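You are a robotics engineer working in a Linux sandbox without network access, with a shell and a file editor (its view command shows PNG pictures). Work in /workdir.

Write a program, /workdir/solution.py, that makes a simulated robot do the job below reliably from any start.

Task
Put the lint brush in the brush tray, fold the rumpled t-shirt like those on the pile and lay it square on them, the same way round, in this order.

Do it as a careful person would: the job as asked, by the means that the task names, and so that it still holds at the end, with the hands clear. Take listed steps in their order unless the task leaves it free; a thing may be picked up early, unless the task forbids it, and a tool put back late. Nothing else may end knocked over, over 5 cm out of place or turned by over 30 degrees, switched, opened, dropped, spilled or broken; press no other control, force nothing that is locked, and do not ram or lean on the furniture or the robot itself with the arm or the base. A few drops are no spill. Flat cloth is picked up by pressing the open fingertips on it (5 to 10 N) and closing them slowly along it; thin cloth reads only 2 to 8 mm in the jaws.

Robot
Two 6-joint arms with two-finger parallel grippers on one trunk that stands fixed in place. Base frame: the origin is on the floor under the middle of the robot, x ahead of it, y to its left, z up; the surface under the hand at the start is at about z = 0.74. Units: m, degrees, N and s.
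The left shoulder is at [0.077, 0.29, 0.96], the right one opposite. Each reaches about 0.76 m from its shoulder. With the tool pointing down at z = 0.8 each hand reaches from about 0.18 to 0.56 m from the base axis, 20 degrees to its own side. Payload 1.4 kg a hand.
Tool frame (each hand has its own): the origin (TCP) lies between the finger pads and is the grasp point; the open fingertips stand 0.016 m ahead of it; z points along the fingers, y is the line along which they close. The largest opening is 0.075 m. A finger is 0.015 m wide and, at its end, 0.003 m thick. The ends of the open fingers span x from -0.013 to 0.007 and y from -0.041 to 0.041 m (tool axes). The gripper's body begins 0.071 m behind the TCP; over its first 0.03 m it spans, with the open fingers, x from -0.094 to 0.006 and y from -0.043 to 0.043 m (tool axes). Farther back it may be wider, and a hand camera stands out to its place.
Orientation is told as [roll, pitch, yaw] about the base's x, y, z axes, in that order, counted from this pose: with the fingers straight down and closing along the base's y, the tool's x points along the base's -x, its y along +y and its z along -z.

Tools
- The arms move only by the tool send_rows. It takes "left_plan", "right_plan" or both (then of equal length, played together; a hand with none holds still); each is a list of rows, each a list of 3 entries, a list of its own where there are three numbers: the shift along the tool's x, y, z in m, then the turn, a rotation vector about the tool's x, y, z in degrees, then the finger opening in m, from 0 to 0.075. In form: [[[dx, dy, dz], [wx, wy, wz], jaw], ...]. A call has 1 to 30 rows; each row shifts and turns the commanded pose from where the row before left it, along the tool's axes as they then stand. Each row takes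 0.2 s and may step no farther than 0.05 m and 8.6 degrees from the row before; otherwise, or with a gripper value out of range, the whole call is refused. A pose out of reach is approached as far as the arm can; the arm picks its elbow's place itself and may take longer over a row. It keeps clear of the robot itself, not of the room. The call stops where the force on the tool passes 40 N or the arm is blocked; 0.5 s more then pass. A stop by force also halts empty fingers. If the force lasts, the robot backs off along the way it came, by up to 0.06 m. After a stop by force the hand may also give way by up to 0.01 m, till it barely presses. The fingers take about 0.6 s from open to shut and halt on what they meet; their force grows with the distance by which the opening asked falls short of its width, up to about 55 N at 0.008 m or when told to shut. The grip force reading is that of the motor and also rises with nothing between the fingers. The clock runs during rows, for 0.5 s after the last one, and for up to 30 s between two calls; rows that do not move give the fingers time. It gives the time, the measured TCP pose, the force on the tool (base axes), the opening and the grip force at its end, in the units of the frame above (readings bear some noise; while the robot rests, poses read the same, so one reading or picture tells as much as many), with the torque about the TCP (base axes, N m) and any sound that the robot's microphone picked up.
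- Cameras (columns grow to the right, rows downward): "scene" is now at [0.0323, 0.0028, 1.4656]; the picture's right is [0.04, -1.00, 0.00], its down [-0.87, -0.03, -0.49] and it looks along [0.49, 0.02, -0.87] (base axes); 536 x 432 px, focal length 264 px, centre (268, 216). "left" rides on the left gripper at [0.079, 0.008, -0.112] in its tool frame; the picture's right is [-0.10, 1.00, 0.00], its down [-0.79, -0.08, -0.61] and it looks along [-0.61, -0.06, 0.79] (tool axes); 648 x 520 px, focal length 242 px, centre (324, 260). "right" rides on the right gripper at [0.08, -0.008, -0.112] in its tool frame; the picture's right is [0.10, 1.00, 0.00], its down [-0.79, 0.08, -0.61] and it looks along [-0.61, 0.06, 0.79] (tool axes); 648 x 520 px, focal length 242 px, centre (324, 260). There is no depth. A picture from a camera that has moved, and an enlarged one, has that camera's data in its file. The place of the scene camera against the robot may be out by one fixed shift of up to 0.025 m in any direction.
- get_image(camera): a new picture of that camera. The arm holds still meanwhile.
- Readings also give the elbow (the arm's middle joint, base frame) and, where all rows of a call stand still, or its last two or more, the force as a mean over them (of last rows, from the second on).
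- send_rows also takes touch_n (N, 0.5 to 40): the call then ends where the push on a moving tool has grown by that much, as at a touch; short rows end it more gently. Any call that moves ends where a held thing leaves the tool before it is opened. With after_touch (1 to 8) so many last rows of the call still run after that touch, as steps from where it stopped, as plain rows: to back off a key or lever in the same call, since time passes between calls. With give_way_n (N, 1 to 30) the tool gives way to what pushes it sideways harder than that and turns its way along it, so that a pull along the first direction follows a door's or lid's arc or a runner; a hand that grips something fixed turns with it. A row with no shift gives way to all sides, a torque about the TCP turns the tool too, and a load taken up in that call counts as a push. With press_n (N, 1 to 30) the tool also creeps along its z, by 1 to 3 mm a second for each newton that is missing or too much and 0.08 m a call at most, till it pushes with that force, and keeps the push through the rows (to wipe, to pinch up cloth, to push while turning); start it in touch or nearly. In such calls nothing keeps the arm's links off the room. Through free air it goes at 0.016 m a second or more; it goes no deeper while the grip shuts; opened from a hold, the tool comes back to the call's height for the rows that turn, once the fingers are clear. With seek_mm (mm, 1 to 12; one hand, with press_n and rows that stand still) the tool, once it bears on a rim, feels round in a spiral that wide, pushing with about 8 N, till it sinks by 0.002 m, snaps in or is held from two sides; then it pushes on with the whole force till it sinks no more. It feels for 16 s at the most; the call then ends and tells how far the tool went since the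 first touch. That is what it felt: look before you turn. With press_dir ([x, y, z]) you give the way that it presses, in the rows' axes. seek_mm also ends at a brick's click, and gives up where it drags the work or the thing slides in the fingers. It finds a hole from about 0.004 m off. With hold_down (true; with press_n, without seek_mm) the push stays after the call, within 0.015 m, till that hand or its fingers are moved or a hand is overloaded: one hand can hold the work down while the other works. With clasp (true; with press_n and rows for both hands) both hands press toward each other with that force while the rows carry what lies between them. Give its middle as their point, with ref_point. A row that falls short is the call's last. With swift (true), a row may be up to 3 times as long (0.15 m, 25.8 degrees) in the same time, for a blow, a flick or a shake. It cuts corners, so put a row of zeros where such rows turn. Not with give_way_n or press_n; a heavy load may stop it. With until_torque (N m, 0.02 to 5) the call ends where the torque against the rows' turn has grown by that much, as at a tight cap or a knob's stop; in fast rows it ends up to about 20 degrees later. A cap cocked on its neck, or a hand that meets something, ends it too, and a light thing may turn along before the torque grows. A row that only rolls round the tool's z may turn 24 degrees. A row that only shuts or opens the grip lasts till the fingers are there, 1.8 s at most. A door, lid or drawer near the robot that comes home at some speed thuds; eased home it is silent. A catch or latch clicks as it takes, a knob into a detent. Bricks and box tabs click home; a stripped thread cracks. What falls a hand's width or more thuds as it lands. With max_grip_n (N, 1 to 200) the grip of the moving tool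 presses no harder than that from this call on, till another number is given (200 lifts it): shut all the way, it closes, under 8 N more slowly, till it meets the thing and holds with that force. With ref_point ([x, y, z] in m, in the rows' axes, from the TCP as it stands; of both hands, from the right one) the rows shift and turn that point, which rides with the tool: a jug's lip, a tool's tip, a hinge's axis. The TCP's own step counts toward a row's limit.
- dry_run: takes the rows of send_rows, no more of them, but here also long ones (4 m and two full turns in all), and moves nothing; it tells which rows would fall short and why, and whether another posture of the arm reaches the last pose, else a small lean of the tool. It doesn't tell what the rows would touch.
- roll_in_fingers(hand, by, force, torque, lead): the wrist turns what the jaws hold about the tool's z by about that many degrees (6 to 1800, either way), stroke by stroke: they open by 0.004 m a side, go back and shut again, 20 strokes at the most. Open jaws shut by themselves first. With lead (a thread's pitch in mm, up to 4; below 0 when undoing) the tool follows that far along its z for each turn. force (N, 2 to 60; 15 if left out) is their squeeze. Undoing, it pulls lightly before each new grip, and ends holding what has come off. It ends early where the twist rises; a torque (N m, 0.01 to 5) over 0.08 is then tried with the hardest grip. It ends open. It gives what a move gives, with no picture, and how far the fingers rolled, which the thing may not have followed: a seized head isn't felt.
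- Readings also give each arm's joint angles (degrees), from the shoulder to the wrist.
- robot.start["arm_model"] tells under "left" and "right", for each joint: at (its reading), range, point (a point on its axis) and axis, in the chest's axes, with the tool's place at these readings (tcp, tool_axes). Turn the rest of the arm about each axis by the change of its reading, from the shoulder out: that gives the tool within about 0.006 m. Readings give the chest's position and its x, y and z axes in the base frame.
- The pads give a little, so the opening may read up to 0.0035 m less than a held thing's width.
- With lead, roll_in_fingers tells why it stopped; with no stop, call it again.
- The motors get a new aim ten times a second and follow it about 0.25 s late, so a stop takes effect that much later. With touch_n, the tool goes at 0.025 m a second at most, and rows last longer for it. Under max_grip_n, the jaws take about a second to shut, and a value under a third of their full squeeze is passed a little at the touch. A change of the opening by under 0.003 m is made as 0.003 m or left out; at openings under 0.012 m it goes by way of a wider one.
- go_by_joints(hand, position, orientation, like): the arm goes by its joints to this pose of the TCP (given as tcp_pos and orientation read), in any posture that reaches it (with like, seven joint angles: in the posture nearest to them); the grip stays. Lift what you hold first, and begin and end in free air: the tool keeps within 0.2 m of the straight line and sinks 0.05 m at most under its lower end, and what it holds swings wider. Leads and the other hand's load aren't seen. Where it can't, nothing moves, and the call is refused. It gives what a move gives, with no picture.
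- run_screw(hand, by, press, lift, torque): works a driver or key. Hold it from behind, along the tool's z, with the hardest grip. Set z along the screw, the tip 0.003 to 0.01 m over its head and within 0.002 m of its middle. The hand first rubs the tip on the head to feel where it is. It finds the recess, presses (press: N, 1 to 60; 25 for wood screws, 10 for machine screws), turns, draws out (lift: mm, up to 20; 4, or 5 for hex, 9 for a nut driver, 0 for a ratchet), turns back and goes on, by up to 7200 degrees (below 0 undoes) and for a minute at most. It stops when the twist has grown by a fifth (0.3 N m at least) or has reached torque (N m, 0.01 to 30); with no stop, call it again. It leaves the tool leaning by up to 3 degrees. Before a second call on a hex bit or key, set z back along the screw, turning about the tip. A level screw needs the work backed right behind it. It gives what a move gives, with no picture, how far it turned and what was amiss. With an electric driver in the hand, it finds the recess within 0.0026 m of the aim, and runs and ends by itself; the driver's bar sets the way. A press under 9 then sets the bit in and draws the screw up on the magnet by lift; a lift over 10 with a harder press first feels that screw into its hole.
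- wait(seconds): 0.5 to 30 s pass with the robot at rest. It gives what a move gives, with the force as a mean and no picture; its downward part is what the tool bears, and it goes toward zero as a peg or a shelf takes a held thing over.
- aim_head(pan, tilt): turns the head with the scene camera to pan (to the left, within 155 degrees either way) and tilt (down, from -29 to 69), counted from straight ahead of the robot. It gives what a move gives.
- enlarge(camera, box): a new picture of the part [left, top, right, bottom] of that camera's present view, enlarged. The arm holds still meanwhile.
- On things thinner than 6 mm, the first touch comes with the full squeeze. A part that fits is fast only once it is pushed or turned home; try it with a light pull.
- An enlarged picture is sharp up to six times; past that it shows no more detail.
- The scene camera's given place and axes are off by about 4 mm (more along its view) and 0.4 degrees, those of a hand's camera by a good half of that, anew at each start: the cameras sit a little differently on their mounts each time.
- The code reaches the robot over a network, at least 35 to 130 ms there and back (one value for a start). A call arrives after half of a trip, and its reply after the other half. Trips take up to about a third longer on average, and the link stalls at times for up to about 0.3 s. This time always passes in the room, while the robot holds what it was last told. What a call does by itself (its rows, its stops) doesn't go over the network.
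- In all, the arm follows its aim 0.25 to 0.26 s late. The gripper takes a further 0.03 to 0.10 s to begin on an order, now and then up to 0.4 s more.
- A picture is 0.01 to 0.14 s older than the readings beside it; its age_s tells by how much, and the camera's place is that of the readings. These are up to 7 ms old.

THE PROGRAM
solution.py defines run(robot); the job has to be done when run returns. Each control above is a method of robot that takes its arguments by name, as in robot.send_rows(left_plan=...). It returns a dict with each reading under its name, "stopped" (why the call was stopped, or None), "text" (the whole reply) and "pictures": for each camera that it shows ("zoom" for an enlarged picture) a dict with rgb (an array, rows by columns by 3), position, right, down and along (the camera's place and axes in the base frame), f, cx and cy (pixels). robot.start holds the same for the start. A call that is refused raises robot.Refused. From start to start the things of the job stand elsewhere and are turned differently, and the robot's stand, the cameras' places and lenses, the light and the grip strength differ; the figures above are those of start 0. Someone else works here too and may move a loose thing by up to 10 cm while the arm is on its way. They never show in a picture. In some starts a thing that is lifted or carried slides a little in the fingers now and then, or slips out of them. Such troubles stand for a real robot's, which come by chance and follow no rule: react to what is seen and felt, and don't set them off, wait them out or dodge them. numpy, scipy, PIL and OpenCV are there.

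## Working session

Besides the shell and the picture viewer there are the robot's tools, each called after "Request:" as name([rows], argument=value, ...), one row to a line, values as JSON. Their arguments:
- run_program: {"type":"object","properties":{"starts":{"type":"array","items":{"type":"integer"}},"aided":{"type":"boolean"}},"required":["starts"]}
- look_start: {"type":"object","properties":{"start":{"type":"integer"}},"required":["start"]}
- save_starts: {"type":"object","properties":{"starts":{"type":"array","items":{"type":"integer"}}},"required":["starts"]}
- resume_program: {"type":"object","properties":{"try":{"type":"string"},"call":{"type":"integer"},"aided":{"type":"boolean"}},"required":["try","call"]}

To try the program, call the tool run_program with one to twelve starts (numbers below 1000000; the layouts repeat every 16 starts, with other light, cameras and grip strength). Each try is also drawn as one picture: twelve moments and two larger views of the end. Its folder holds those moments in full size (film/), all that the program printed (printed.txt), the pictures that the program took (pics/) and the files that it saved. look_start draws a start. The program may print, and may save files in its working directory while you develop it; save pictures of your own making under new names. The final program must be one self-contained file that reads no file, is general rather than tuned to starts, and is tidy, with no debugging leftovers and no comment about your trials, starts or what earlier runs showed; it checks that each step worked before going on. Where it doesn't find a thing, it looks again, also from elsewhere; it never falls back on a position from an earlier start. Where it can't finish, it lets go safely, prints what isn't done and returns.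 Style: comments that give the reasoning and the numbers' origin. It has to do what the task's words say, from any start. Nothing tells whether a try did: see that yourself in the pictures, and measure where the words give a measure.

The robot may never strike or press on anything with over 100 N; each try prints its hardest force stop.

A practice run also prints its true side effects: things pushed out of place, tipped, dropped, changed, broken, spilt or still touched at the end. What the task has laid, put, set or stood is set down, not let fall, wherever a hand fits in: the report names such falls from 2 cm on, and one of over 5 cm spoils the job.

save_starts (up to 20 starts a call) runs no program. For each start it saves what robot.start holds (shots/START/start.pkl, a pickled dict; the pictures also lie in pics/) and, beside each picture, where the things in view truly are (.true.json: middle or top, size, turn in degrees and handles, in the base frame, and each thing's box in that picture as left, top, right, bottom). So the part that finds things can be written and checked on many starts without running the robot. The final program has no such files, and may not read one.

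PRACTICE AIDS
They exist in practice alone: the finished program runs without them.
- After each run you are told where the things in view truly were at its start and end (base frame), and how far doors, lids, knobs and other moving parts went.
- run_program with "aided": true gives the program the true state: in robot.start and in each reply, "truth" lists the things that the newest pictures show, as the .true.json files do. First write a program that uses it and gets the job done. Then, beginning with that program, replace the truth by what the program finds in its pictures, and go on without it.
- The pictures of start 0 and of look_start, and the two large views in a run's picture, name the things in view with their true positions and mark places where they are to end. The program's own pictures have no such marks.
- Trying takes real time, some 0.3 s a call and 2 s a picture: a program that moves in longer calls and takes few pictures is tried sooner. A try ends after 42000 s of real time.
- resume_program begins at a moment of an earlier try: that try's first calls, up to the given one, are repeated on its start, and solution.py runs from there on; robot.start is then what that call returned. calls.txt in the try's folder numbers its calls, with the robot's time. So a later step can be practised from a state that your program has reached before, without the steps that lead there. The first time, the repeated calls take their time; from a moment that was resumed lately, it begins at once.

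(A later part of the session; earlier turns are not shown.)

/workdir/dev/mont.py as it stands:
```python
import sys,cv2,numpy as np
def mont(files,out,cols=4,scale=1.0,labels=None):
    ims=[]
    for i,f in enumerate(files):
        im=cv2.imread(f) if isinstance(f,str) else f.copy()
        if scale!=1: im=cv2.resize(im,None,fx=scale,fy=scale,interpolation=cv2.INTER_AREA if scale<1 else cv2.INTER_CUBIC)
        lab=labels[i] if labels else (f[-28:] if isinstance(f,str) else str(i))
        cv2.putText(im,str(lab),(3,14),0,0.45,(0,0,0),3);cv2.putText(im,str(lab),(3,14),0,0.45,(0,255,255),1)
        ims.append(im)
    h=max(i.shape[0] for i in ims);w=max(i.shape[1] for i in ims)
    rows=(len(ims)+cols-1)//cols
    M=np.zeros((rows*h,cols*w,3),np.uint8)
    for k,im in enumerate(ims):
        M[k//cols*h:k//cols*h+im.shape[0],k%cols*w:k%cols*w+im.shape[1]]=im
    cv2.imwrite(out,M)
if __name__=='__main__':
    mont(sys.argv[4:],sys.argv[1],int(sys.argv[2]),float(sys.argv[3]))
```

View /workdir/view/a.png

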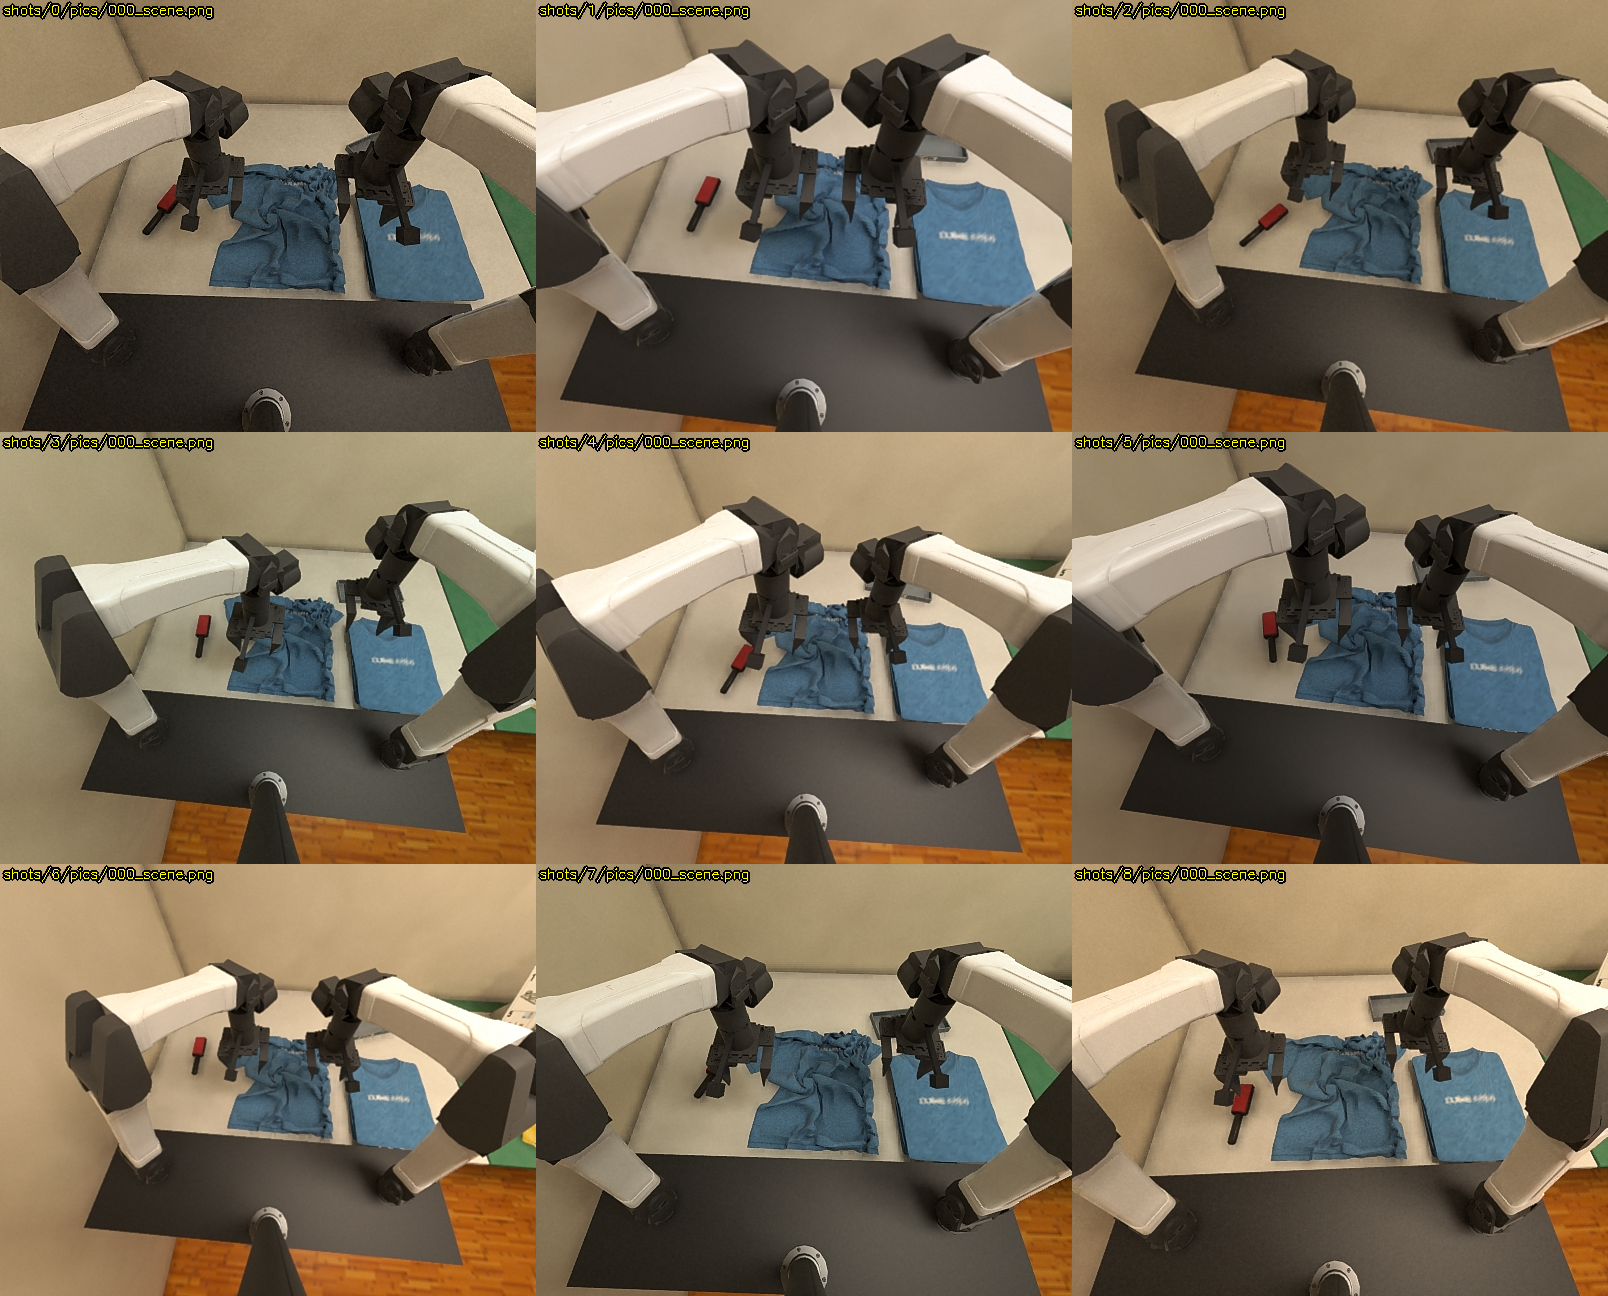

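View /workdir/view/b.png

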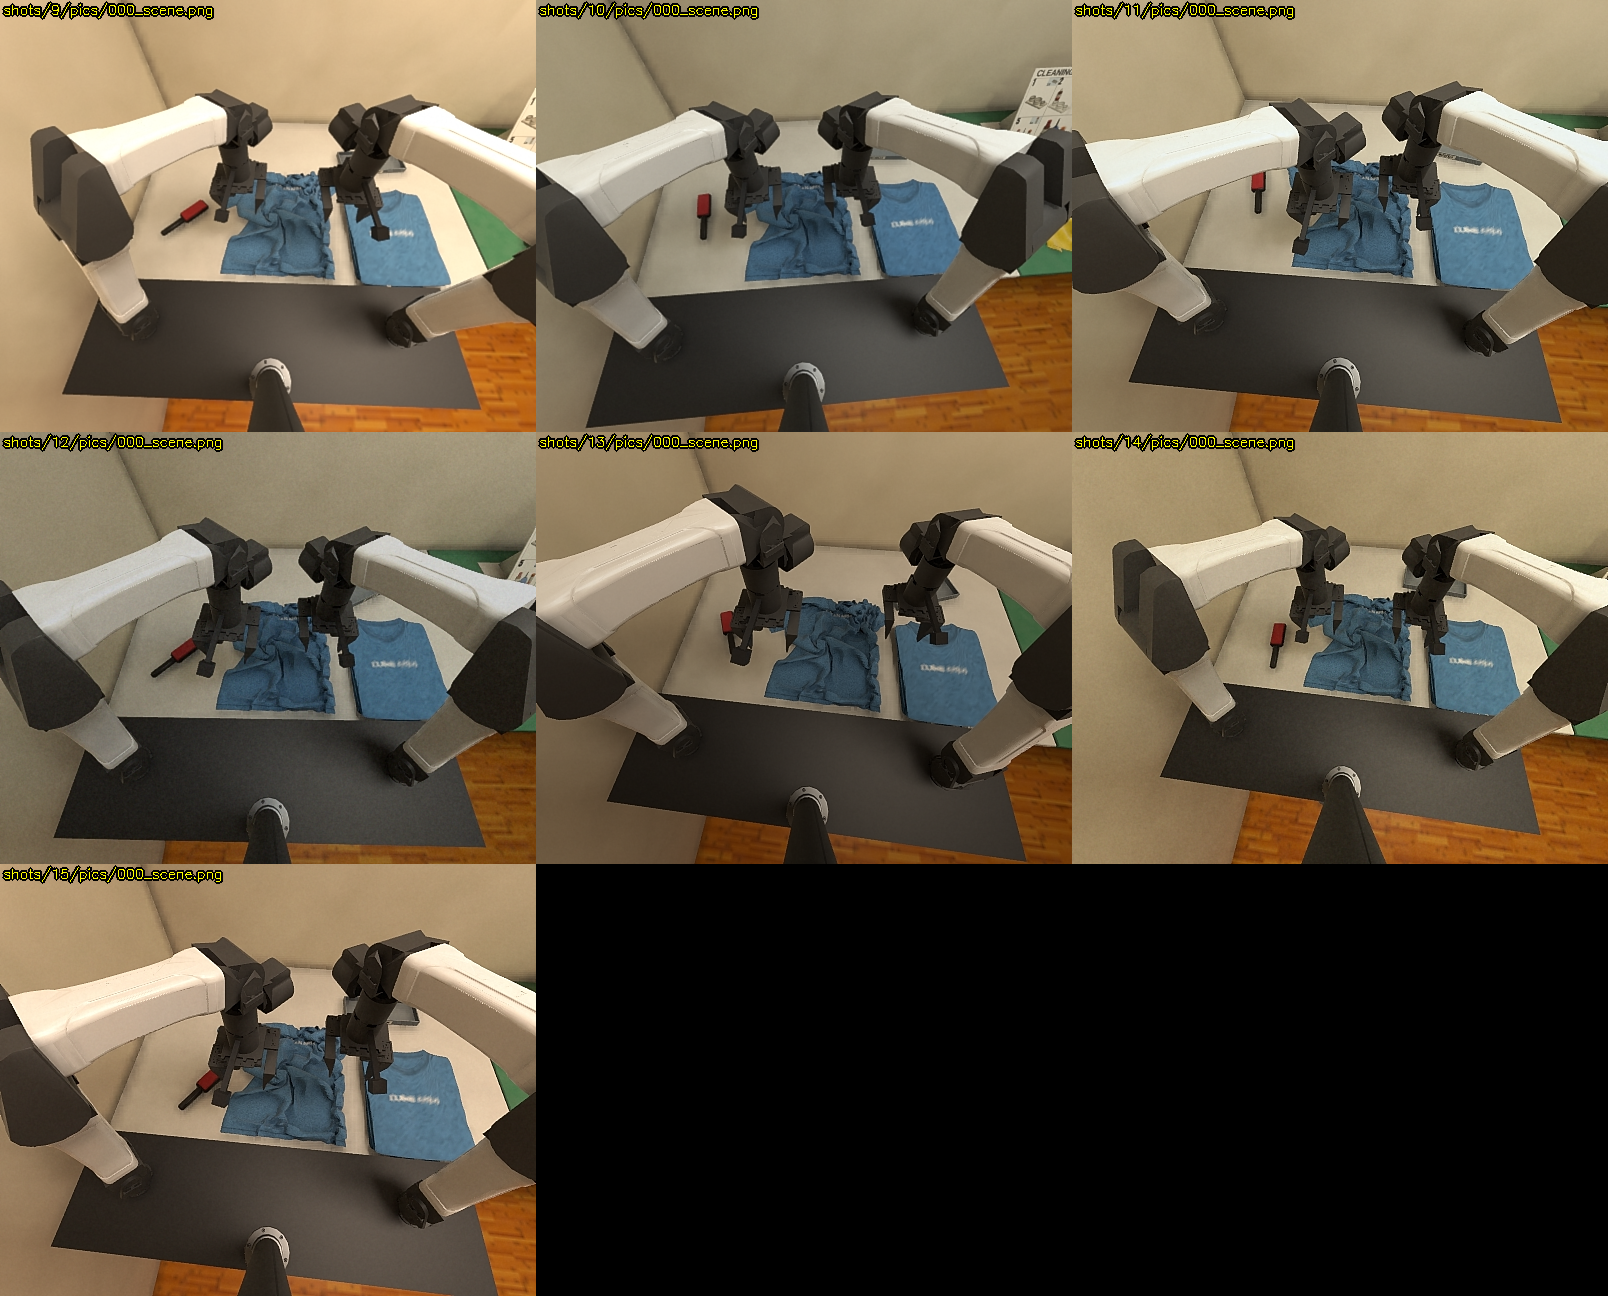

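```bash
cd /workdir; cat > dev/kin.py <<'E'
import numpy as np,pickle
from scipy.spatial.transform import Rotation as Rot
R0=np.diag([-1.,1,-1])
def rpy(o): return Rot.from_euler('xyz',o,degrees=True).as_matrix()@R0
class Arm:
    def __init__(s,m,chest=(0,0,.96)):
        s.idx=[i for i in range(7) if np.linalg.norm(m['axis'][i])>.5]
        s.at=np.radians(m['at'])[s.idx]; s.rng=np.radians(m['range'])[s.idx]
        s.pt=np.array(m['point'])[s.idx]+chest; ax=np.array(m['axis'])[s.idx]; s.ax=ax/np.linalg.norm(ax,axis=1)[:,None]
        s.tcp=np.array(m['tcp'])+chest; s.R=np.array(m['tool_axes']).T
    def fk(s,q):
        R=np.eye(3);t=np.zeros(3);P=[];A=[]
        for i in range(6):
            P.append(R@s.pt[i]+t);A.append(R@s.ax[i])
            r=Rot.from_rotvec(s.ax[i]*(q[i]-s.at[i])).as_matrix()
            t=R@(s.pt[i]-r@s.pt[i])+t;R=R@r
        return R@s.tcp+t,R@s.R,np.array(P),np.array(A)
    def ik(s,p,R,q=None,it=60,wr=.3):
        q=s.at.copy() if q is None else q.copy()
        for k in range(it):
            pp,RR,P,A=s.fk(q)
            e=np.r_[p-pp,wr*Rot.from_matrix(R@RR.T).as_rotvec()]
            if np.linalg.norm(e)<2e-4:break
            J=np.r_[np.cross(A,pp-P).T,wr*A.T]
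            dq=np.linalg.solve(J.T@J+2e-4*np.eye(6),J.T@e)
            dq*=min(1,.4/np.abs(dq).max())
            q=np.clip(q+dq,s.rng[:,0],s.rng[:,1])
        return q,np.linalg.norm(e[:3]),np.degrees(np.linalg.norm(e[3:])/wr)
def load(s=0):
    d=pickle.load(open(f'/workdir/shots/{s}/start.pkl','rb'))
    return {h:Arm(d['arm_model'][h]) for h in('left','right')}
if __name__=='__main__':
    A=load()
    a=A['left']
    print(np.round(np.linalg.norm(np.diff(np.r_[a.pt,[a.tcp]],axis=0),axis=1),4))
    for z in(.755,.80,.9,1.0,1.1,1.2,1.3,1.4):
      print('z',z)
      for tilt in (0,15,30,45,60,75,90):
        ok=[]
        q=None
        for r in np.arange(.1,.85,.01):
            R=Rot.from_euler('y',-tilt,degrees=True).as_matrix()@R0
            q2,e,er=a.ik(np.array([.06+r,.3,z]),R,q)
            if e<.002 and er<1: ok.append(r);q=q2
        print('  tilt',tilt,(round(min(ok),2),round(max(ok),2)) if ok else None,end=';')
      print()
E
python3 dev/kin.py
cat > solution.py <<'E'
import numpy as np,time
from scipy.spatial.transform import Rotation as Rot
R0=np.diag([-1.,1,-1])
def rpy(o): return Rot.from_euler('xyz',o,degrees=True).as_matrix()@R0
def rows(p,R,p2,R2,n,jaw):
    out=[];rv=Rot.from_matrix(R.T@R2).as_rotvec()/n;d=(np.array(p2)-p)/n
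    for i in range(n):
        out.append([list(map(float,R.T@d)),list(map(float,np.degrees(rv))),jaw]);R=R@Rot.from_rotvec(rv).as_matrix()
    return out
def run(robot):
    s=robot.start;t=time.time()
    pl={}
    for h,sg in(('left',1),('right',-1)):
        pl[h+'_plan']=rows(np.array(s[h+'_tcp_pos']),rpy(s[h+'_orientation']),[.16,sg*.55,1.1],rpy([0,0,sg*60]),14,.075)
    r=robot.send_rows(**pl);print(r['text'],time.time()-t, r.keys(), r['pictures'].keys())
    z=[[[0,0,0],[0,0,0],.075]]
    for i in range(3):
        r=robot.send_rows(left_plan=z,right_plan=z);print(r['left_tcp_pos'],r['right_tcp_pos'],r['clock'],time.time()-t)
    r=robot.aim_head(pan=0,tilt=55);print(r['text'],time.time()-t)
    r=robot.get_image(camera='scene');print(r['text'],time.time()-t,r.get('truth'))
    r=robot.enlarge(camera='scene',box=[150,130,450,330]);print(r['text'],time.time()-t,{k:(v if k!='rgb' else v.shape) for k,v in r['pictures']['zoom'].items()})
    r=robot.enlarge(camera='scene',box=[200,170,360,320]);print(r['text'],time.time()-t,{k:(v if k!='rgb' else v.shape) for k,v in r['pictures']['zoom'].items()})
    r=robot.wait(seconds=5);print(r['text'],time.time()-t)
    r=robot.dry_run(left_plan=[[[-.5,0,0],[0,0,0],.075]]);print(r)
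    import os;print(os.getcwd(),os.listdir('.'))
E
```

```text
[0.0455 0.264  0.2523 0.0839 0.0529 0.1382]
z 0.755
  tilt 0 (np.float64(0.1), np.float64(0.49));  tilt 15 (np.float64(0.12), np.float64(0.55));  tilt 30 (np.float64(0.19), np.float64(0.62));  tilt 45 (np.float64(0.25), np.float64(0.67));  tilt 60 (np.float64(0.32), np.float64(0.72));  tilt 75 (np.float64(0.46), np.float64(0.74));  tilt 90 (np.float64(0.58), np.float64(0.75));
z 0.8
  tilt 0 (np.float64(0.1), np.float64(0.48));  tilt 15 (np.float64(0.1), np.float64(0.55));  tilt 30 (np.float64(0.15), np.float64(0.61));  tilt 45 (np.float64(0.24), np.float64(0.67));  tilt 60 (np.float64(0.29), np.float64(0.72));  tilt 75 (np.float64(0.42), np.float64(0.75));  tilt 90 (np.float64(0.56), np.float64(0.76));
z 0.9
  tilt 0 (np.float64(0.1), np.float64(0.45));  tilt 15 (np.float64(0.1), np.float64(0.52));  tilt 30 (np.float64(0.1), np.float64(0.59));  tilt 45 (np.float64(0.11), np.float64(0.65));  tilt 60 (np.float64(0.12), np.float64(0.71));  tilt 75 (np.float64(0.32), np.float64(0.75));  tilt 90 (np.float64(0.47), np.float64(0.77));
z 1.0
  tilt 0 (np.float64(0.1), np.float64(0.35));  tilt 15 (np.float64(0.1), np.float64(0.46));  tilt 30 (np.float64(0.1), np.float64(0.54));  tilt 45 (np.float64(0.1), np.float64(0.61));  tilt 60 (np.float64(0.11), np.float64(0.68));  tilt 75 (np.float64(0.19), np.float64(0.73));  tilt 90 (np.float64(0.24), np.float64(0.77));
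z 1.1
  tilt 0 None;  tilt 15 None;  tilt 30 (np.float64(0.12), np.float64(0.46));  tilt 45 (np.float64(0.1), np.float64(0.55));  tilt 60 (np.float64(0.1), np.float64(0.63));  tilt 75 (np.float64(0.1), np.float64(0.69));  tilt 90 (np.float64(0.18), np.float64(0.74));
z 1.2
  tilt 0 None;  tilt 15 None;  tilt 30 None;  tilt 45 (np.float64(0.17), np.float64(0.42));  tilt 60 (np.float64(0.1), np.float64(0.53));  tilt 75 (np.float64(0.1), np.float64(0.62));  tilt 90 (np.float64(0.1), np.float64(0.69));
z 1.3
  tilt 0 None;  tilt 15 None;  tilt 30 None;  tilt 45 None;  tilt 60 (np.float64(0.23), np.float64(0.33));  tilt 75 (np.float64(0.1), np.float64(0.5));  tilt 90 (np.float64(0.1), np.float64(0.6));
z 1.4
  tilt 0 None;  tilt 15 None;  tilt 30 None;  tilt 45 None;  tilt 60 None;  tilt 75 None;  tilt 90 (np.float64(0.1), np.float64(0.44));
```

Request:
run_program(starts=[0], aided=true)

```text
start 0: the program ran to its end; ended at 11 s after 10 calls; force stops 0; side effects: none; picture: runs/002_start0/film.png
truly, at the start (base frame, m): lint brush middle [0.439, 0.333, 0.752], turned -24.0 degrees; brush tray top [0.726, -0.392, 0.744], turned -59.0 degrees; cleanroom t-shirt middle [0.451, -0.041, 0.754], its own corners (two of the hem, then the upper outer ends) [[0.212, 0.164, 0.742], [0.201, -0.19, 0.764], [0.577, -0.237, 0.743], [0.594, 0.231, 0.747]], the middle of its top edge [0.597, -0.049, 0.77], 44% lying open; folded cleanroom t-shirt middle [0.367, -0.396, 0.769], turned -89.0 degrees; folded cleanroom t-shirt middle [0.385, -0.403, 0.749], turned -91.0 degrees
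truly, at the end (base frame, m): lint brush middle [0.439, 0.333, 0.752], turned -24.0 degrees; brush tray top [0.726, -0.392, 0.744], turned -59.0 degrees; cleanroom t-shirt middle [0.451, -0.041, 0.754], its own corners (two of the hem, then the upper outer ends) [[0.212, 0.164, 0.742], [0.201, -0.19, 0.764], [0.577, -0.237, 0.743], [0.594, 0.231, 0.747]], the middle of its top edge [0.597, -0.049, 0.77], 44% lying open; folded cleanroom t-shirt middle [0.367, -0.396, 0.769], turned -89.0 degrees; folded cleanroom t-shirt middle [0.385, -0.403, 0.749], turned -91.0 degrees
has an f, cx and cy of its own 4.041391849517822 {'position': array([ 4.1300e-02, -1.0000e-04,  1.4742e+00]), 'right': array([-0.0011, -1.    ,  0.    ]), 'down': array([-0.8184,  0.0009, -0.5746]), 'along': array([ 5.746e-01, -6.000e-04, -8.184e-01]), 'f': 759.3, 'cx': 233.4, 'cy': 132.5, 'age_s': 0.041, 'rgb': (432, 536, 3)}
clock: 10.5
left_tcp_pos: [0.2694, 0.2394, 1.0048]
left_orientation: [-0.6, -0.3, 17.0]
left_wrist_force: [3.0, -1.5, 1.0]
left_mean force: [3.0, -1.47, 1.44]
left_moment: [0.02, -0.04, 0.02]
left_width: 0.075
left_gripper_force: 0.1
left_joint angles: [10.5, -3.8, 0.0, 102.6, 80.7, 89.6, 27.5]
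left_elbow: [0.0618, 0.3, 1.223]
right_tcp_pos: [0.2526, -0.2745, 1.0315]
right_orientation: [0.5, -0.4, -16.5]
right_wrist_force: [3.0, 0.6, 1.6]
right_mean force: [2.51, 1.23, 1.91]
right_moment: [-0.01, -0.07, -0.05]
right_width: 0.075
right_gripper_force: 0.0
right_joint angles: [3.0, -7.5, 0.0, 99.7, 87.2, 89.7, 19.5]
right_elbow: [0.046, -0.301, 1.2221]
chest position: [-0.0, -0.0, 0.9599]
chest axes: [[1.0, 0.0, 0.0], [0.0, 1.0, 0.0], [0.0, 0.0, 1.0]]
head pan, tilt: [-0.1, 54.9] 6.548253536224365
{'stopped': None, 'text': 'left hand would fall short: row 1 (row 1: joint 4 at its end (1 is at the shoulder); short by 0.347 m and 0.0 degrees; no clear posture reaches the last pose from here)', 'left hand would fall short': 'row 1 (row 1: joint 4 at its end (1 is at the shoulder); short by 0.347 m and 0.0 degrees; no clear posture reaches the last pose from here)', 'truth': [{'name': 'lint brush', 'centre': [0.439, 0.333, 0.752], 'size': [0.185, 0.048, 0.025], 'yaw': -24.0, 'tilt': 0, 'foot_top_z': [0.74, 0.765]}, {'name': 'brush tray', 'top': [0.726, -0.392, 0.744], 'size': [0.25, 0.1], 'yaw': -59.0}, {'name': 'cleanroom t-shirt', 'centre': [0.451, -0.041, 0.754], 'corners': [[0.212, 0.164, 0.742], [0.196, -0.188, 0.774], [0.568, -0.246, 0.744], [0.594, 0.231, 0.747]], 'top_z': 0.792, 'own_corners': [[0.212, 0.164, 0.742], [0.201, -0.19, 0.764], [0.577, -0.237, 0.743], [0.594, 0.231, 0.747]], 'lies_open': 0.44, 'neck': [0.597, -0.049, 0.77]}, {'name': 'folded cleanroom t-shirt', 'centre': [0.367, -0.396, 0.769], 'size': [0.286, 0.372, 0.02], 'yaw': -89.0, 'tilt': 0, 'foot_top_z': [0.76, 0.779]}, {'name': 'folded cleanroom t-shirt', 'centre': [0.385, -0.403, 0.749], 'size': [0.286, 0.372, 0.02], 'yaw': -91.0, 'tilt': 0, 'foot_top_z': [0.736, 0.762]}], 'pictures': {}}
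/workdir/runs/002_start0 ['.link', 'solution.py', 'printed.txt', 'pics']
```

```bash
cd /workdir/runs/002_start0; ls . pics film; cat calls.txt; head -c 2500 printed.txt; grep -n "^\[0" printed.txt
```

```text
.:
calls.txt
film
film.png
pics
printed.txt
solution.py

film:
00_0s.png
01_0s.png
02_5s.png
03_5s.png
04_5s.png
05_5s.png
06_10s.png
07_10s.png
08_10s.png
09_10s.png
10_11s.png
11_11s.png

pics:
000_left.json
000_left.png
000_right.json
000_right.png
000_scene.json
000_scene.png
006_scene.json
006_scene.png
007_zoom.json
007_zoom.png
008_zoom.json
008_zoom.png
1 1.4 s send_rows
2 2.1 s send_rows
3 2.9 s send_rows
4 3.6 s send_rows
5 4.8 s aim_head
6 4.8 s get_image
7 4.9 s enlarge
8 4.9 s enlarge
9 10.5 s wait
10 10.5 s dry_run
clock: 1.4
left_tcp_pos: [0.2697, 0.239, 1.005]
left_orientation: [-0.6, -0.3, 16.9]
left_wrist_force: [4.7, -2.3, 2.7]
left_moment: [-0.01, -0.06, 0.08]
left_width: 0.075
left_gripper_force: 0.0
left_joint angles: [10.6, -3.8, 0.0, 102.5, 80.7, 89.6, 27.5]
left_elbow: [0.0618, 0.3, 1.223]
right_tcp_pos: [0.2531, -0.2743, 1.0317]
right_orientation: [0.5, -0.5, -16.4]
right_wrist_force: [3.8, 2.3, 3.3]
right_moment: [0.01, 0.02, -0.06]
right_width: 0.075
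right_gripper_force: 0.1
right_joint angles: [3.1, -7.4, 0.0, 99.6, 87.1, 89.7, 19.5]
right_elbow: [0.046, -0.301, 1.2221]
right hand out of reach, approached as far as the arm can: row 4 (row 4: joint 4 at its end (1 is at the shoulder); short by 0.006 m and 1.0 degrees)
left joints allow a turn about the tool's z of: [160.0, -90.0]
right joints allow a turn about the tool's z of: [30.0, -70.0]
chest position: [-0.0, -0.0, 0.9599]
chest axes: [[1.0, 0.0, 0.0], [0.0, 1.0, 0.0], [0.0, 0.0, 1.0]]
head pan, tilt: [2.0, 60.9] 0.8079297542572021 dict_keys(['stopped', 'text', 'clock', 'left_tcp_pos', 'left_orientation', 'left_wrist_force', 'left_moment', 'left_width', 'left_gripper_force', 'left_joint angles', 'left_elbow', 'right_tcp_pos', 'right_orientation', 'right_wrist_force', 'right_moment', 'right_width', 'right_gripper_force', 'right_joint angles', 'right_elbow', 'right hand out of reach, approached as far as the arm can', "left joints allow a turn about the tool's z of", "right joints allow a turn about the tool's z of", 'chest position', 'chest axes', 'head pan, tilt', 'truth', 'pictures']) dict_keys([])
[0.2697, 0.2391, 1.0049] [0.2529, -0.2743, 1.0317] 2.1 1.1909456253051758
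[0.2697, 0.2391, 1.0049] [0.2529, -0.2743, 1.0317] 2.9 1.803692102432251
[0.2697, 0.2392, 1.0049] [0.2529, -0.2743, 1.0317] 3.6 2.195246458053589
clock: 4.8
left_tcp_pos: [0.2696, 0.2392, 1.0049]
left_orientation: [-0.6, -0.3, 17.0]
left_wrist_force: [3.6, -1.6, 1.0]
left_moment: [0.03, -0.03, 0.02]
left_width: 0.075
left_gripper_force: 0.0
left_joint angles: [10.6, -3.8, 0.0, 102.5, 80.7, 89.6, 27.5]
left_elbow: [0.0618, 0.3, 1.223]
right_tcp_pos: [0.2528, -0.2743, 1.0316]
right_orientation: [0.5, -0.5, -16.5]
right_wrist_force: [3.1, 0.3, 2.2]
right_moment: [-0.02, -0.04, -0.02]
right_width: 0.075
right_gripper_force: 0.0
right_joint angles: [3.0, -7.4, 0.0, 99.7, 87.2, 89.7, 19.5]
right_elbow: [0.046, -0.301, 1.2221]
chest position: [-0.0, -0.0, 0.9599]
chest axes: [[1.0, 0.0, 0.0], [0.0, 1.0, 0.0], [0.0, 0.0, 1.0]]
head pan, t24:[0.2697, 0.2391, 1.0049] [0.2529, -0.2743, 1.0317] 2.1 1.1909456253051758
25:[0.2697, 0.2391, 1.0049] [0.2529, -0.2743, 1.0317] 2.9 1.803692102432251
26:[0.2697, 0.2392, 1.0049] [0.2529, -0.2743, 1.0317] 3.6 2.195246458053589
```

```bash
cd /workdir; cat > dev/base.py <<'E'
import numpy as np,time,pickle,cv2
from scipy.spatial.transform import Rotation as Rot
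from kin import Arm,rpy,R0
SG={'left':1,'right':-1}
def ori(yaw=0,tilt=0,az=None):
    """closing direction yaw; fingers leaned by tilt toward azimuth az"""
    az=yaw if az is None else az
    a=np.radians(az)
    return Rot.from_rotvec(np.radians(tilt)*np.array([np.sin(a),-np.cos(a),0])).as_matrix()@Rot.from_euler('z',yaw,degrees=True).as_matrix()@R0
class Bot:
    def __init__(s,robot):
        s.robot=robot;s.r=robot.start
        m=pickle.load(open('/workdir/shots/0/start.pkl','rb'))['arm_model']
        s.arm={h:Arm(robot.start.get('arm_model',m)[h]) for h in SG}
        s.cmd={h:s.pose(h) for h in SG};s.jaw={h:(0 if s.r[h+'_width']<.015 else s.r[h+'_width']) for h in SG}
        s.t0=time.time()
    def pose(s,h): return np.array(s.r[h+'_tcp_pos']),rpy(s.r[h+'_orientation'])
    def take(s,r):
        if 'left_tcp_pos' in r: s.r=r
        return r
    def send(s,paths,**kw):
        """paths: hand -> list of (p,R,jaw), one per row"""
        n=len(next(iter(paths.values())))
        for a in range(0,n,30):
            pl={}
            for h,P in paths.items():
                p,R=s.cmd[h];rows=[]
                for p2,R2,j in P[a:a+30]:
                    rows.append([[float(x) for x in R.T@(p2-p)],[float(x) for x in Rot.from_matrix(R.T@R2).as_rotvec(degrees=True)],float(j)]);p,R=p2,R2
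                pl[h+'_plan']=rows;s.cmd[h]=(p,R);s.jaw[h]=j
            r=s.take(s.robot.send_rows(**pl,**kw))
            odd=[f'{k}: {v}' for k,v in r.items() if ('reach' in k or 'sound' in k or 'short' in k)]
            if r['stopped'] or odd:
                print('   !!',r['stopped'],odd)
                if r['stopped'] or any('reach' in o for o in odd):
                    for h in paths:s.cmd[h]=s.pose(h)
                    break
        return r
    def line(s,way,step=.04,turn=7.5,hold=0):
        """way: hand -> list of (p,R,jaw) waypoints (same count)"""
        out={h:[] for h in way};cur={h:(*s.cmd[h],s.jaw[h]) for h in way}
        for k in range(len(next(iter(way.values())))):
            tg={h:tuple(c if v is None else v for v,c in zip(way[h][k],cur[h])) for h in way}
            st=step[k] if isinstance(step,(list,tuple)) else step
            n=max(max(np.linalg.norm(np.array(tg[h][0])-cur[h][0])/st,np.degrees(Rot.from_matrix(cur[h][1].T@tg[h][1]).magnitude())/turn) for h in way)
            n=max(1,int(np.ceil(n)))
            for h in way:
                p,R,j=cur[h];rv=Rot.from_matrix(R.T@tg[h][1]).as_rotvec()
                for i in range(1,n+1): out[h].append((p+(np.array(tg[h][0])-p)*i/n,R@Rot.from_rotvec(rv*i/n).as_matrix(),j+(tg[h][2]-j)*i/n))
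                cur[h]=out[h][-1]
        for h in way: out[h]+=[out[h][-1]]*hold
        return out
    def go(s,step=.04,turn=7.5,hold=0,kw={},**way):
        way={h:(w if isinstance(w,list) else [w]) for h,w in way.items()}
        return s.send(s.line(way,step,turn,hold),**kw)
    def show(s,tag=''):
        r=s.r
        print(f"[{tag}] t={r['clock']} real={time.time()-s.t0:.0f}")
        for h in SG: print('   ',h[0],'pos',r[h+'_tcp_pos'],'cmd-pos',np.round((s.cmd[h][0]-s.pose(h)[0])*1000,1),'ori',r[h+'_orientation'],'F',r[h+'_wrist_force'],'w',r[h+'_width'],'g',r[h+'_gripper_force'],'q',r[h+'_joint angles'])
    def pic(s,cam='scene',box=None):
        if box is None: r=s.robot.get_image(camera=cam);p=r['pictures'][cam]
        else: r=s.robot.enlarge(camera=cam,box=box);p=r['pictures']['zoom']
        s.truth=r.get('truth')
        return p
    def shirt(s):
        for t in s.truth or []:
            if t['name']=='cleanroom t-shirt': return t
    def park(s):
        s.go(left=([.2,.42,1.0],ori(30,10),None),right=([.18,-.48,1.0],ori(-50,10),None))
E
cat > solution.py <<'E'
import sys;sys.path.insert(0,'/workdir/dev')
from base import *
def run(robot):
    b=Bot(robot);b.park();b.show()
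    b.take(robot.aim_head(pan=0,tilt=55))
    b.pic();b.pic(box=[100,120,480,330]);b.pic(box=[190,170,370,320]);b.pic(box=[340,170,500,320])
    for i in range(3):
        b.go(left=([.3,.3,.85],ori(0),None),right=([.3,-.1,.9],ori(0),None));b.show()
        b.park();b.show()
E
```

```text
(no output)
```

Request:
run_program(starts=[0], aided=true)

```text
start 0: the program ran to its end; ended at 20 s after 12 calls; force stops 0; side effects: none; picture: runs/003_start0/film.png
truly, at the start (base frame, m): lint brush middle [0.439, 0.333, 0.752], turned -24.0 degrees; brush tray top [0.726, -0.392, 0.744], turned -59.0 degrees; cleanroom t-shirt middle [0.451, -0.041, 0.754], its own corners (two of the hem, then the upper outer ends) [[0.212, 0.164, 0.742], [0.201, -0.19, 0.764], [0.577, -0.237, 0.743], [0.594, 0.231, 0.747]], the middle of its top edge [0.597, -0.049, 0.77], 44% lying open; folded cleanroom t-shirt middle [0.367, -0.396, 0.769], turned -89.0 degrees; folded cleanroom t-shirt middle [0.385, -0.403, 0.749], turned -91.0 degrees
truly, at the end (base frame, m): lint brush middle [0.439, 0.333, 0.752], turned -24.0 degrees; brush tray top [0.726, -0.392, 0.744], turned -59.0 degrees; cleanroom t-shirt middle [0.451, -0.041, 0.754], its own corners (two of the hem, then the upper outer ends) [[0.212, 0.164, 0.742], [0.201, -0.19, 0.764], [0.577, -0.237, 0.743], [0.594, 0.231, 0.747]], the middle of its top edge [0.597, -0.049, 0.77], 44% lying open; folded cleanroom t-shirt middle [0.367, -0.396, 0.769], turned -89.0 degrees; folded cleanroom t-shirt middle [0.385, -0.403, 0.749], turned -91.0 degrees
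[] t=2.4 real=1
    l pos [0.2013, 0.4104, 0.9986] cmd-pos [-1.3  9.6  1.4] ori [-1.2, -9.9, 28.3] F [3.1, -6.0, 1.8] w 0.0746 g 0.0 q [-38.3, -19.4, 0.0, 115.4, 74.5, 87.1, -9.9]
    r pos [0.1774, -0.477, 0.9983] cmd-pos [ 2.6 -3.   1.7] ori [-0.4, -9.4, -50.0] F [-1.4, 5.2, -3.5] w 0.075 g 0.1 q [-55.7, -12.0, 0.0, 110.2, 72.4, 89.5, -5.6]
[] t=6.5 real=5
    l pos [0.2958, 0.3016, 0.8502] cmd-pos [ 4.2 -1.6 -0.2] ori [0.0, 0.3, 0.4] F [-4.8, 0.8, 0.1] w 0.075 g 0.0 q [-0.4, 9.8, 0.0, 125.0, 45.6, 90.0, 0.0]
    r pos [0.2992, -0.1045, 0.9014] cmd-pos [ 0.8  4.5 -1.4] ori [-0.5, -0.1, -0.2] F [-6.2, -3.9, -1.7] w 0.075 g 0.1 q [34.8, 18.2, 0.0, 101.5, 60.6, 90.4, 35.1]
[] t=9.2 real=7
    l pos [0.2011, 0.4084, 0.9928] cmd-pos [-1.1 11.6  7.2] ori [-2.0, -8.0, 28.2] F [3.6, -5.3, -3.5] w 0.0748 g 0.1 q [-38.3, -18.0, 0.0, 115.9, 74.6, 86.6, -10.0]
    r pos [0.1779, -0.4779, 0.999] cmd-pos [ 2.1 -2.1  1. ] ori [-0.5, -10.3, -50.1] F [-2.6, 5.2, -4.7] w 0.075 g 0.0 q [-55.7, -12.5, 0.0, 110.5, 71.8, 89.5, -5.6]
[] t=12.0 real=9
    l pos [0.2956, 0.3005, 0.85] cmd-pos [ 4.4 -0.5  0. ] ori [0.1, 0.6, 0.4] F [-2.3, 0.6, 0.7] w 0.075 g 0.0 q [-0.1, 10.1, 0.0, 124.8, 45.8, 90.1, 0.2]
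    r pos [0.2965, -0.1058, 0.9015] cmd-pos [ 3.5  5.8 -1.5] ori [-0.3, -0.3, -0.2] F [-5.2, -5.2, -1.6] w 0.075 g 0.0 q [34.9, 17.2, 0.0, 102.6, 60.1, 90.4, 35.0]
[] t=14.8 real=11
    l pos [0.1994, 0.4085, 0.9938] cmd-pos [ 0.6 11.5  6.2] ori [-2.2, -7.7, 28.2] F [1.3, -6.7, -4.9] w 0.0748 g 0.1 q [-38.6, -18.0, 0.0, 115.7, 75.1, 86.4, -10.4]
    r pos [0.1784, -0.4813, 0.9989] cmd-pos [1.6 1.3 1.1] ori [-0.4, -10.3, -50.2] F [2.0, 0.3, 0.0] w 0.075 g 0.1 q [-56.2, -11.8, 0.0, 109.9, 71.6, 89.3, -5.9]
[] t=17.5 real=13
    l pos [0.2947, 0.3, 0.85] cmd-pos [5.3 0.  0. ] ori [0.0, 0.3, 0.3] F [-6.0, 1.3, -0.1] w 0.075 g 0.0 q [-0.1, 9.5, 0.0, 125.3, 45.4, 90.0, 0.3]
    r pos [0.2991, -0.1042, 0.9004] cmd-pos [ 0.9  4.2 -0.4] ori [-0.3, 0.1, -0.2] F [-6.3, -4.5, -1.5] w 0.075 g 0.0 q [34.7, 18.3, 0.0, 101.6, 60.3, 90.2, 34.9]
[] t=20.3 real=14
    l pos [0.2005, 0.4077, 0.9942] cmd-pos [-0.5 12.3  5.8] ori [-2.8, -7.8, 28.3] F [3.9, -5.0, -3.7] w 0.0746 g 0.0 q [-38.8, -17.9, 0.0, 115.5, 75.2, 85.9, -10.4]
    r pos [0.1784, -0.4791, 0.9991] cmd-pos [ 1.6 -0.9  0.9] ori [-0.4, -10.2, -50.4] F [-1.2, 2.7, -3.7] w 0.075 g 0.0 q [-55.8, -12.2, 0.0, 110.2, 71.8, 89.4, -5.4]
```

```bash
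cd /workdir; ls runs/003_start0/pics; python3 dev/mont.py view/a.png 2 1.4 runs/003_start0/pics/00[3-6]*.png
```

```text
000_left.json
000_left.png
000_right.json
000_right.png
000_scene.json
000_scene.png
003_scene.json
003_scene.png
004_zoom.json
004_zoom.png
005_zoom.json
005_zoom.png
006_zoom.json
006_zoom.png
```

View /workdir/view/a.png

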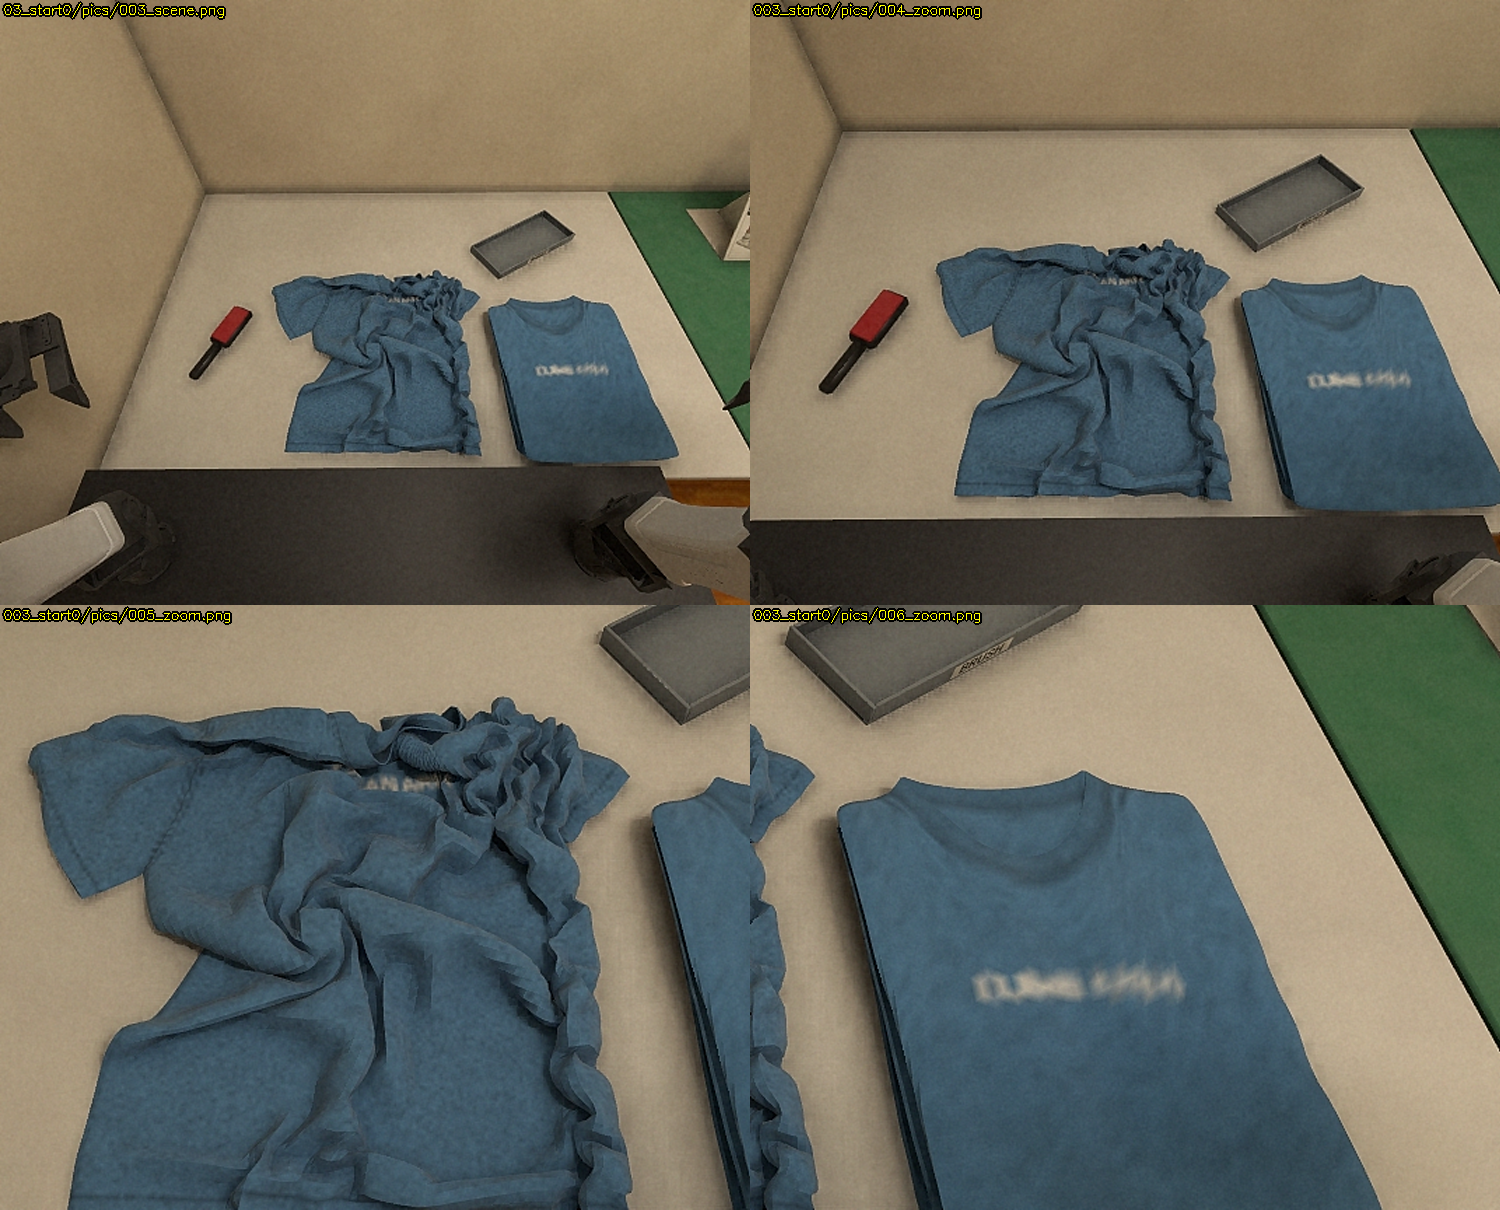

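View /workdir/runs/003_start0/film.png

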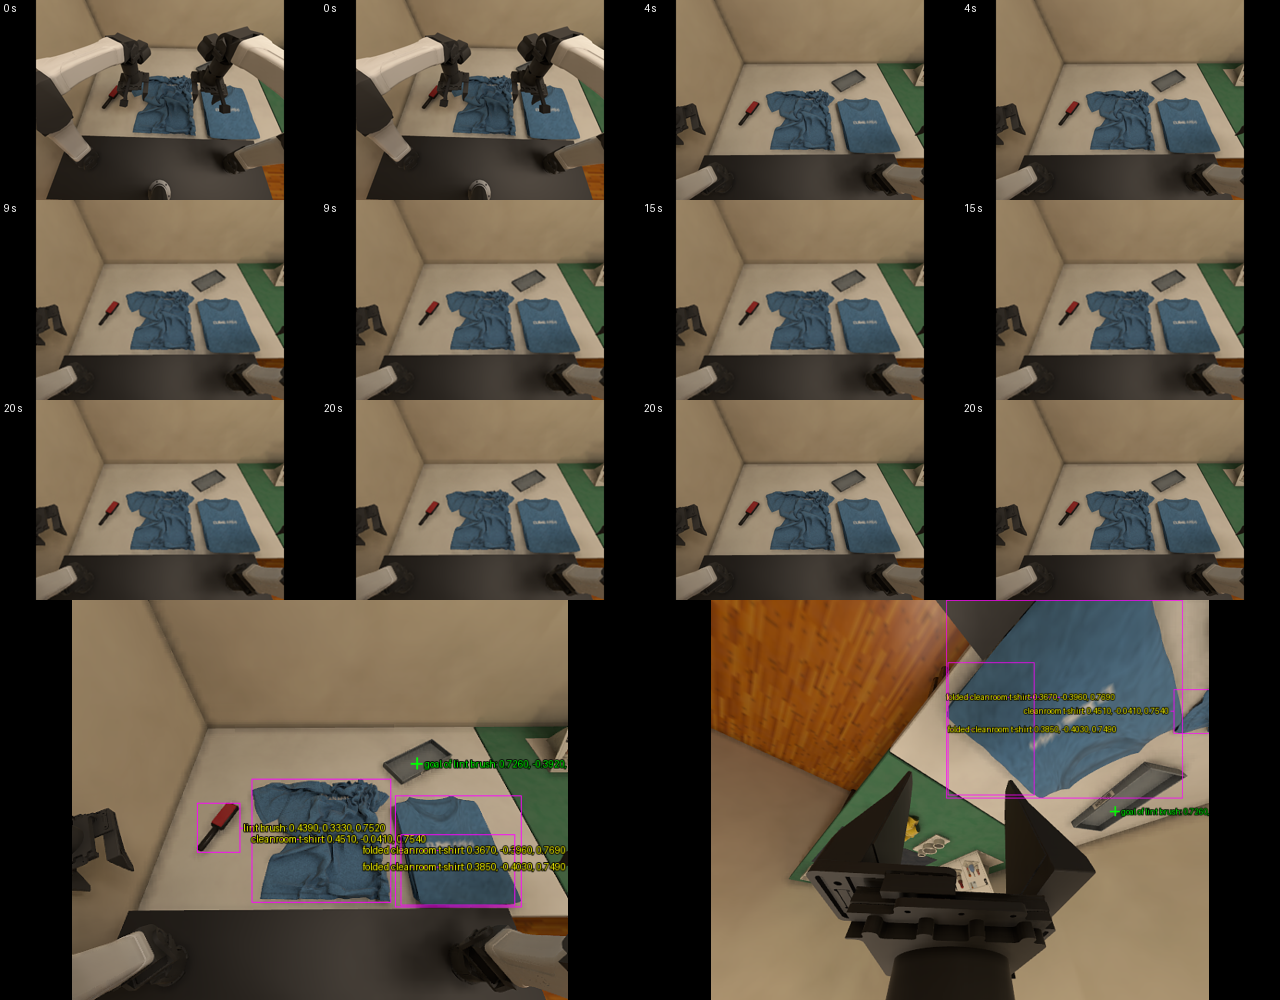

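```bash
cd /workdir; cat > dev/top.py <<'E'
import sys,json,cv2,numpy as np
def loadpic(f):
    p=json.load(open(f.replace('.png','.json')));p={k:np.array(v) if isinstance(v,list) else v for k,v in p.items()};p['rgb']=cv2.imread(f)[...,::-1];return p
def proj(p,X):
    d=np.asarray(X)-p['position'];z=d@p['along']
    return np.stack([p['cx']+p['f']*(d@p['right'])/z,p['cy']+p['f']*(d@p['down'])/z],-1)
def ray(p,u,v,z=.74):
    d=p['along']+p['right']*(u-p['cx'])/p['f']+p['down']*(v-p['cy'])/p['f']
    return p['position']+d*(z-p['position'][2])/d[2]
def top(p,z=.745,res=.0015,xr=(.1,1.02),yr=(-.7,.6),grid=True,marks=()):
    xs=np.arange(xr[1],xr[0],-res);ys=np.arange(yr[1],yr[0],-res)
    X=np.stack(np.broadcast_arrays(xs[:,None],ys[None],z),-1);uv=proj(p,X).astype(np.float32)
    im=cv2.remap(np.ascontiguousarray(p['rgb'][...,::-1]),uv[...,0]-.5,uv[...,1]-.5,cv2.INTER_CUBIC)
    if grid:
        for x in np.arange(np.ceil(xr[0]*10),xr[1]*10)/10:
            v=int((xr[1]-x)/res);cv2.putText(im,f'{x:.1f}',(0,v+4),0,.35,(0,0,255),1)
            for y in np.arange(np.ceil(yr[0]*10),yr[1]*10)/10: cv2.circle(im,(int((yr[1]-y)/res),v),1,(0,0,255),-1)
        for y in np.arange(np.ceil(yr[0]*10),yr[1]*10)/10: cv2.putText(im,f'{y:.1f}',(int((yr[1]-y)/res)-10,im.shape[0]-4),0,.35,(0,0,255),1)
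    for m in marks: cv2.drawMarker(im,(int((yr[1]-m[1])/res),int((xr[1]-m[0])/res)),(0,255,0),0,8)
    return im
if __name__=='__main__':
    from mont import mont
    mont([top(loadpic(f),res=float(sys.argv[3])) for f in sys.argv[4:]],sys.argv[1],int(sys.argv[2]),1,[f[-30:] for f in sys.argv[4:]])
E
python3 dev/top.py view/a.png 1 .0012 runs/003_start0/pics/004_zoom.png
```

```text
(no output)
```

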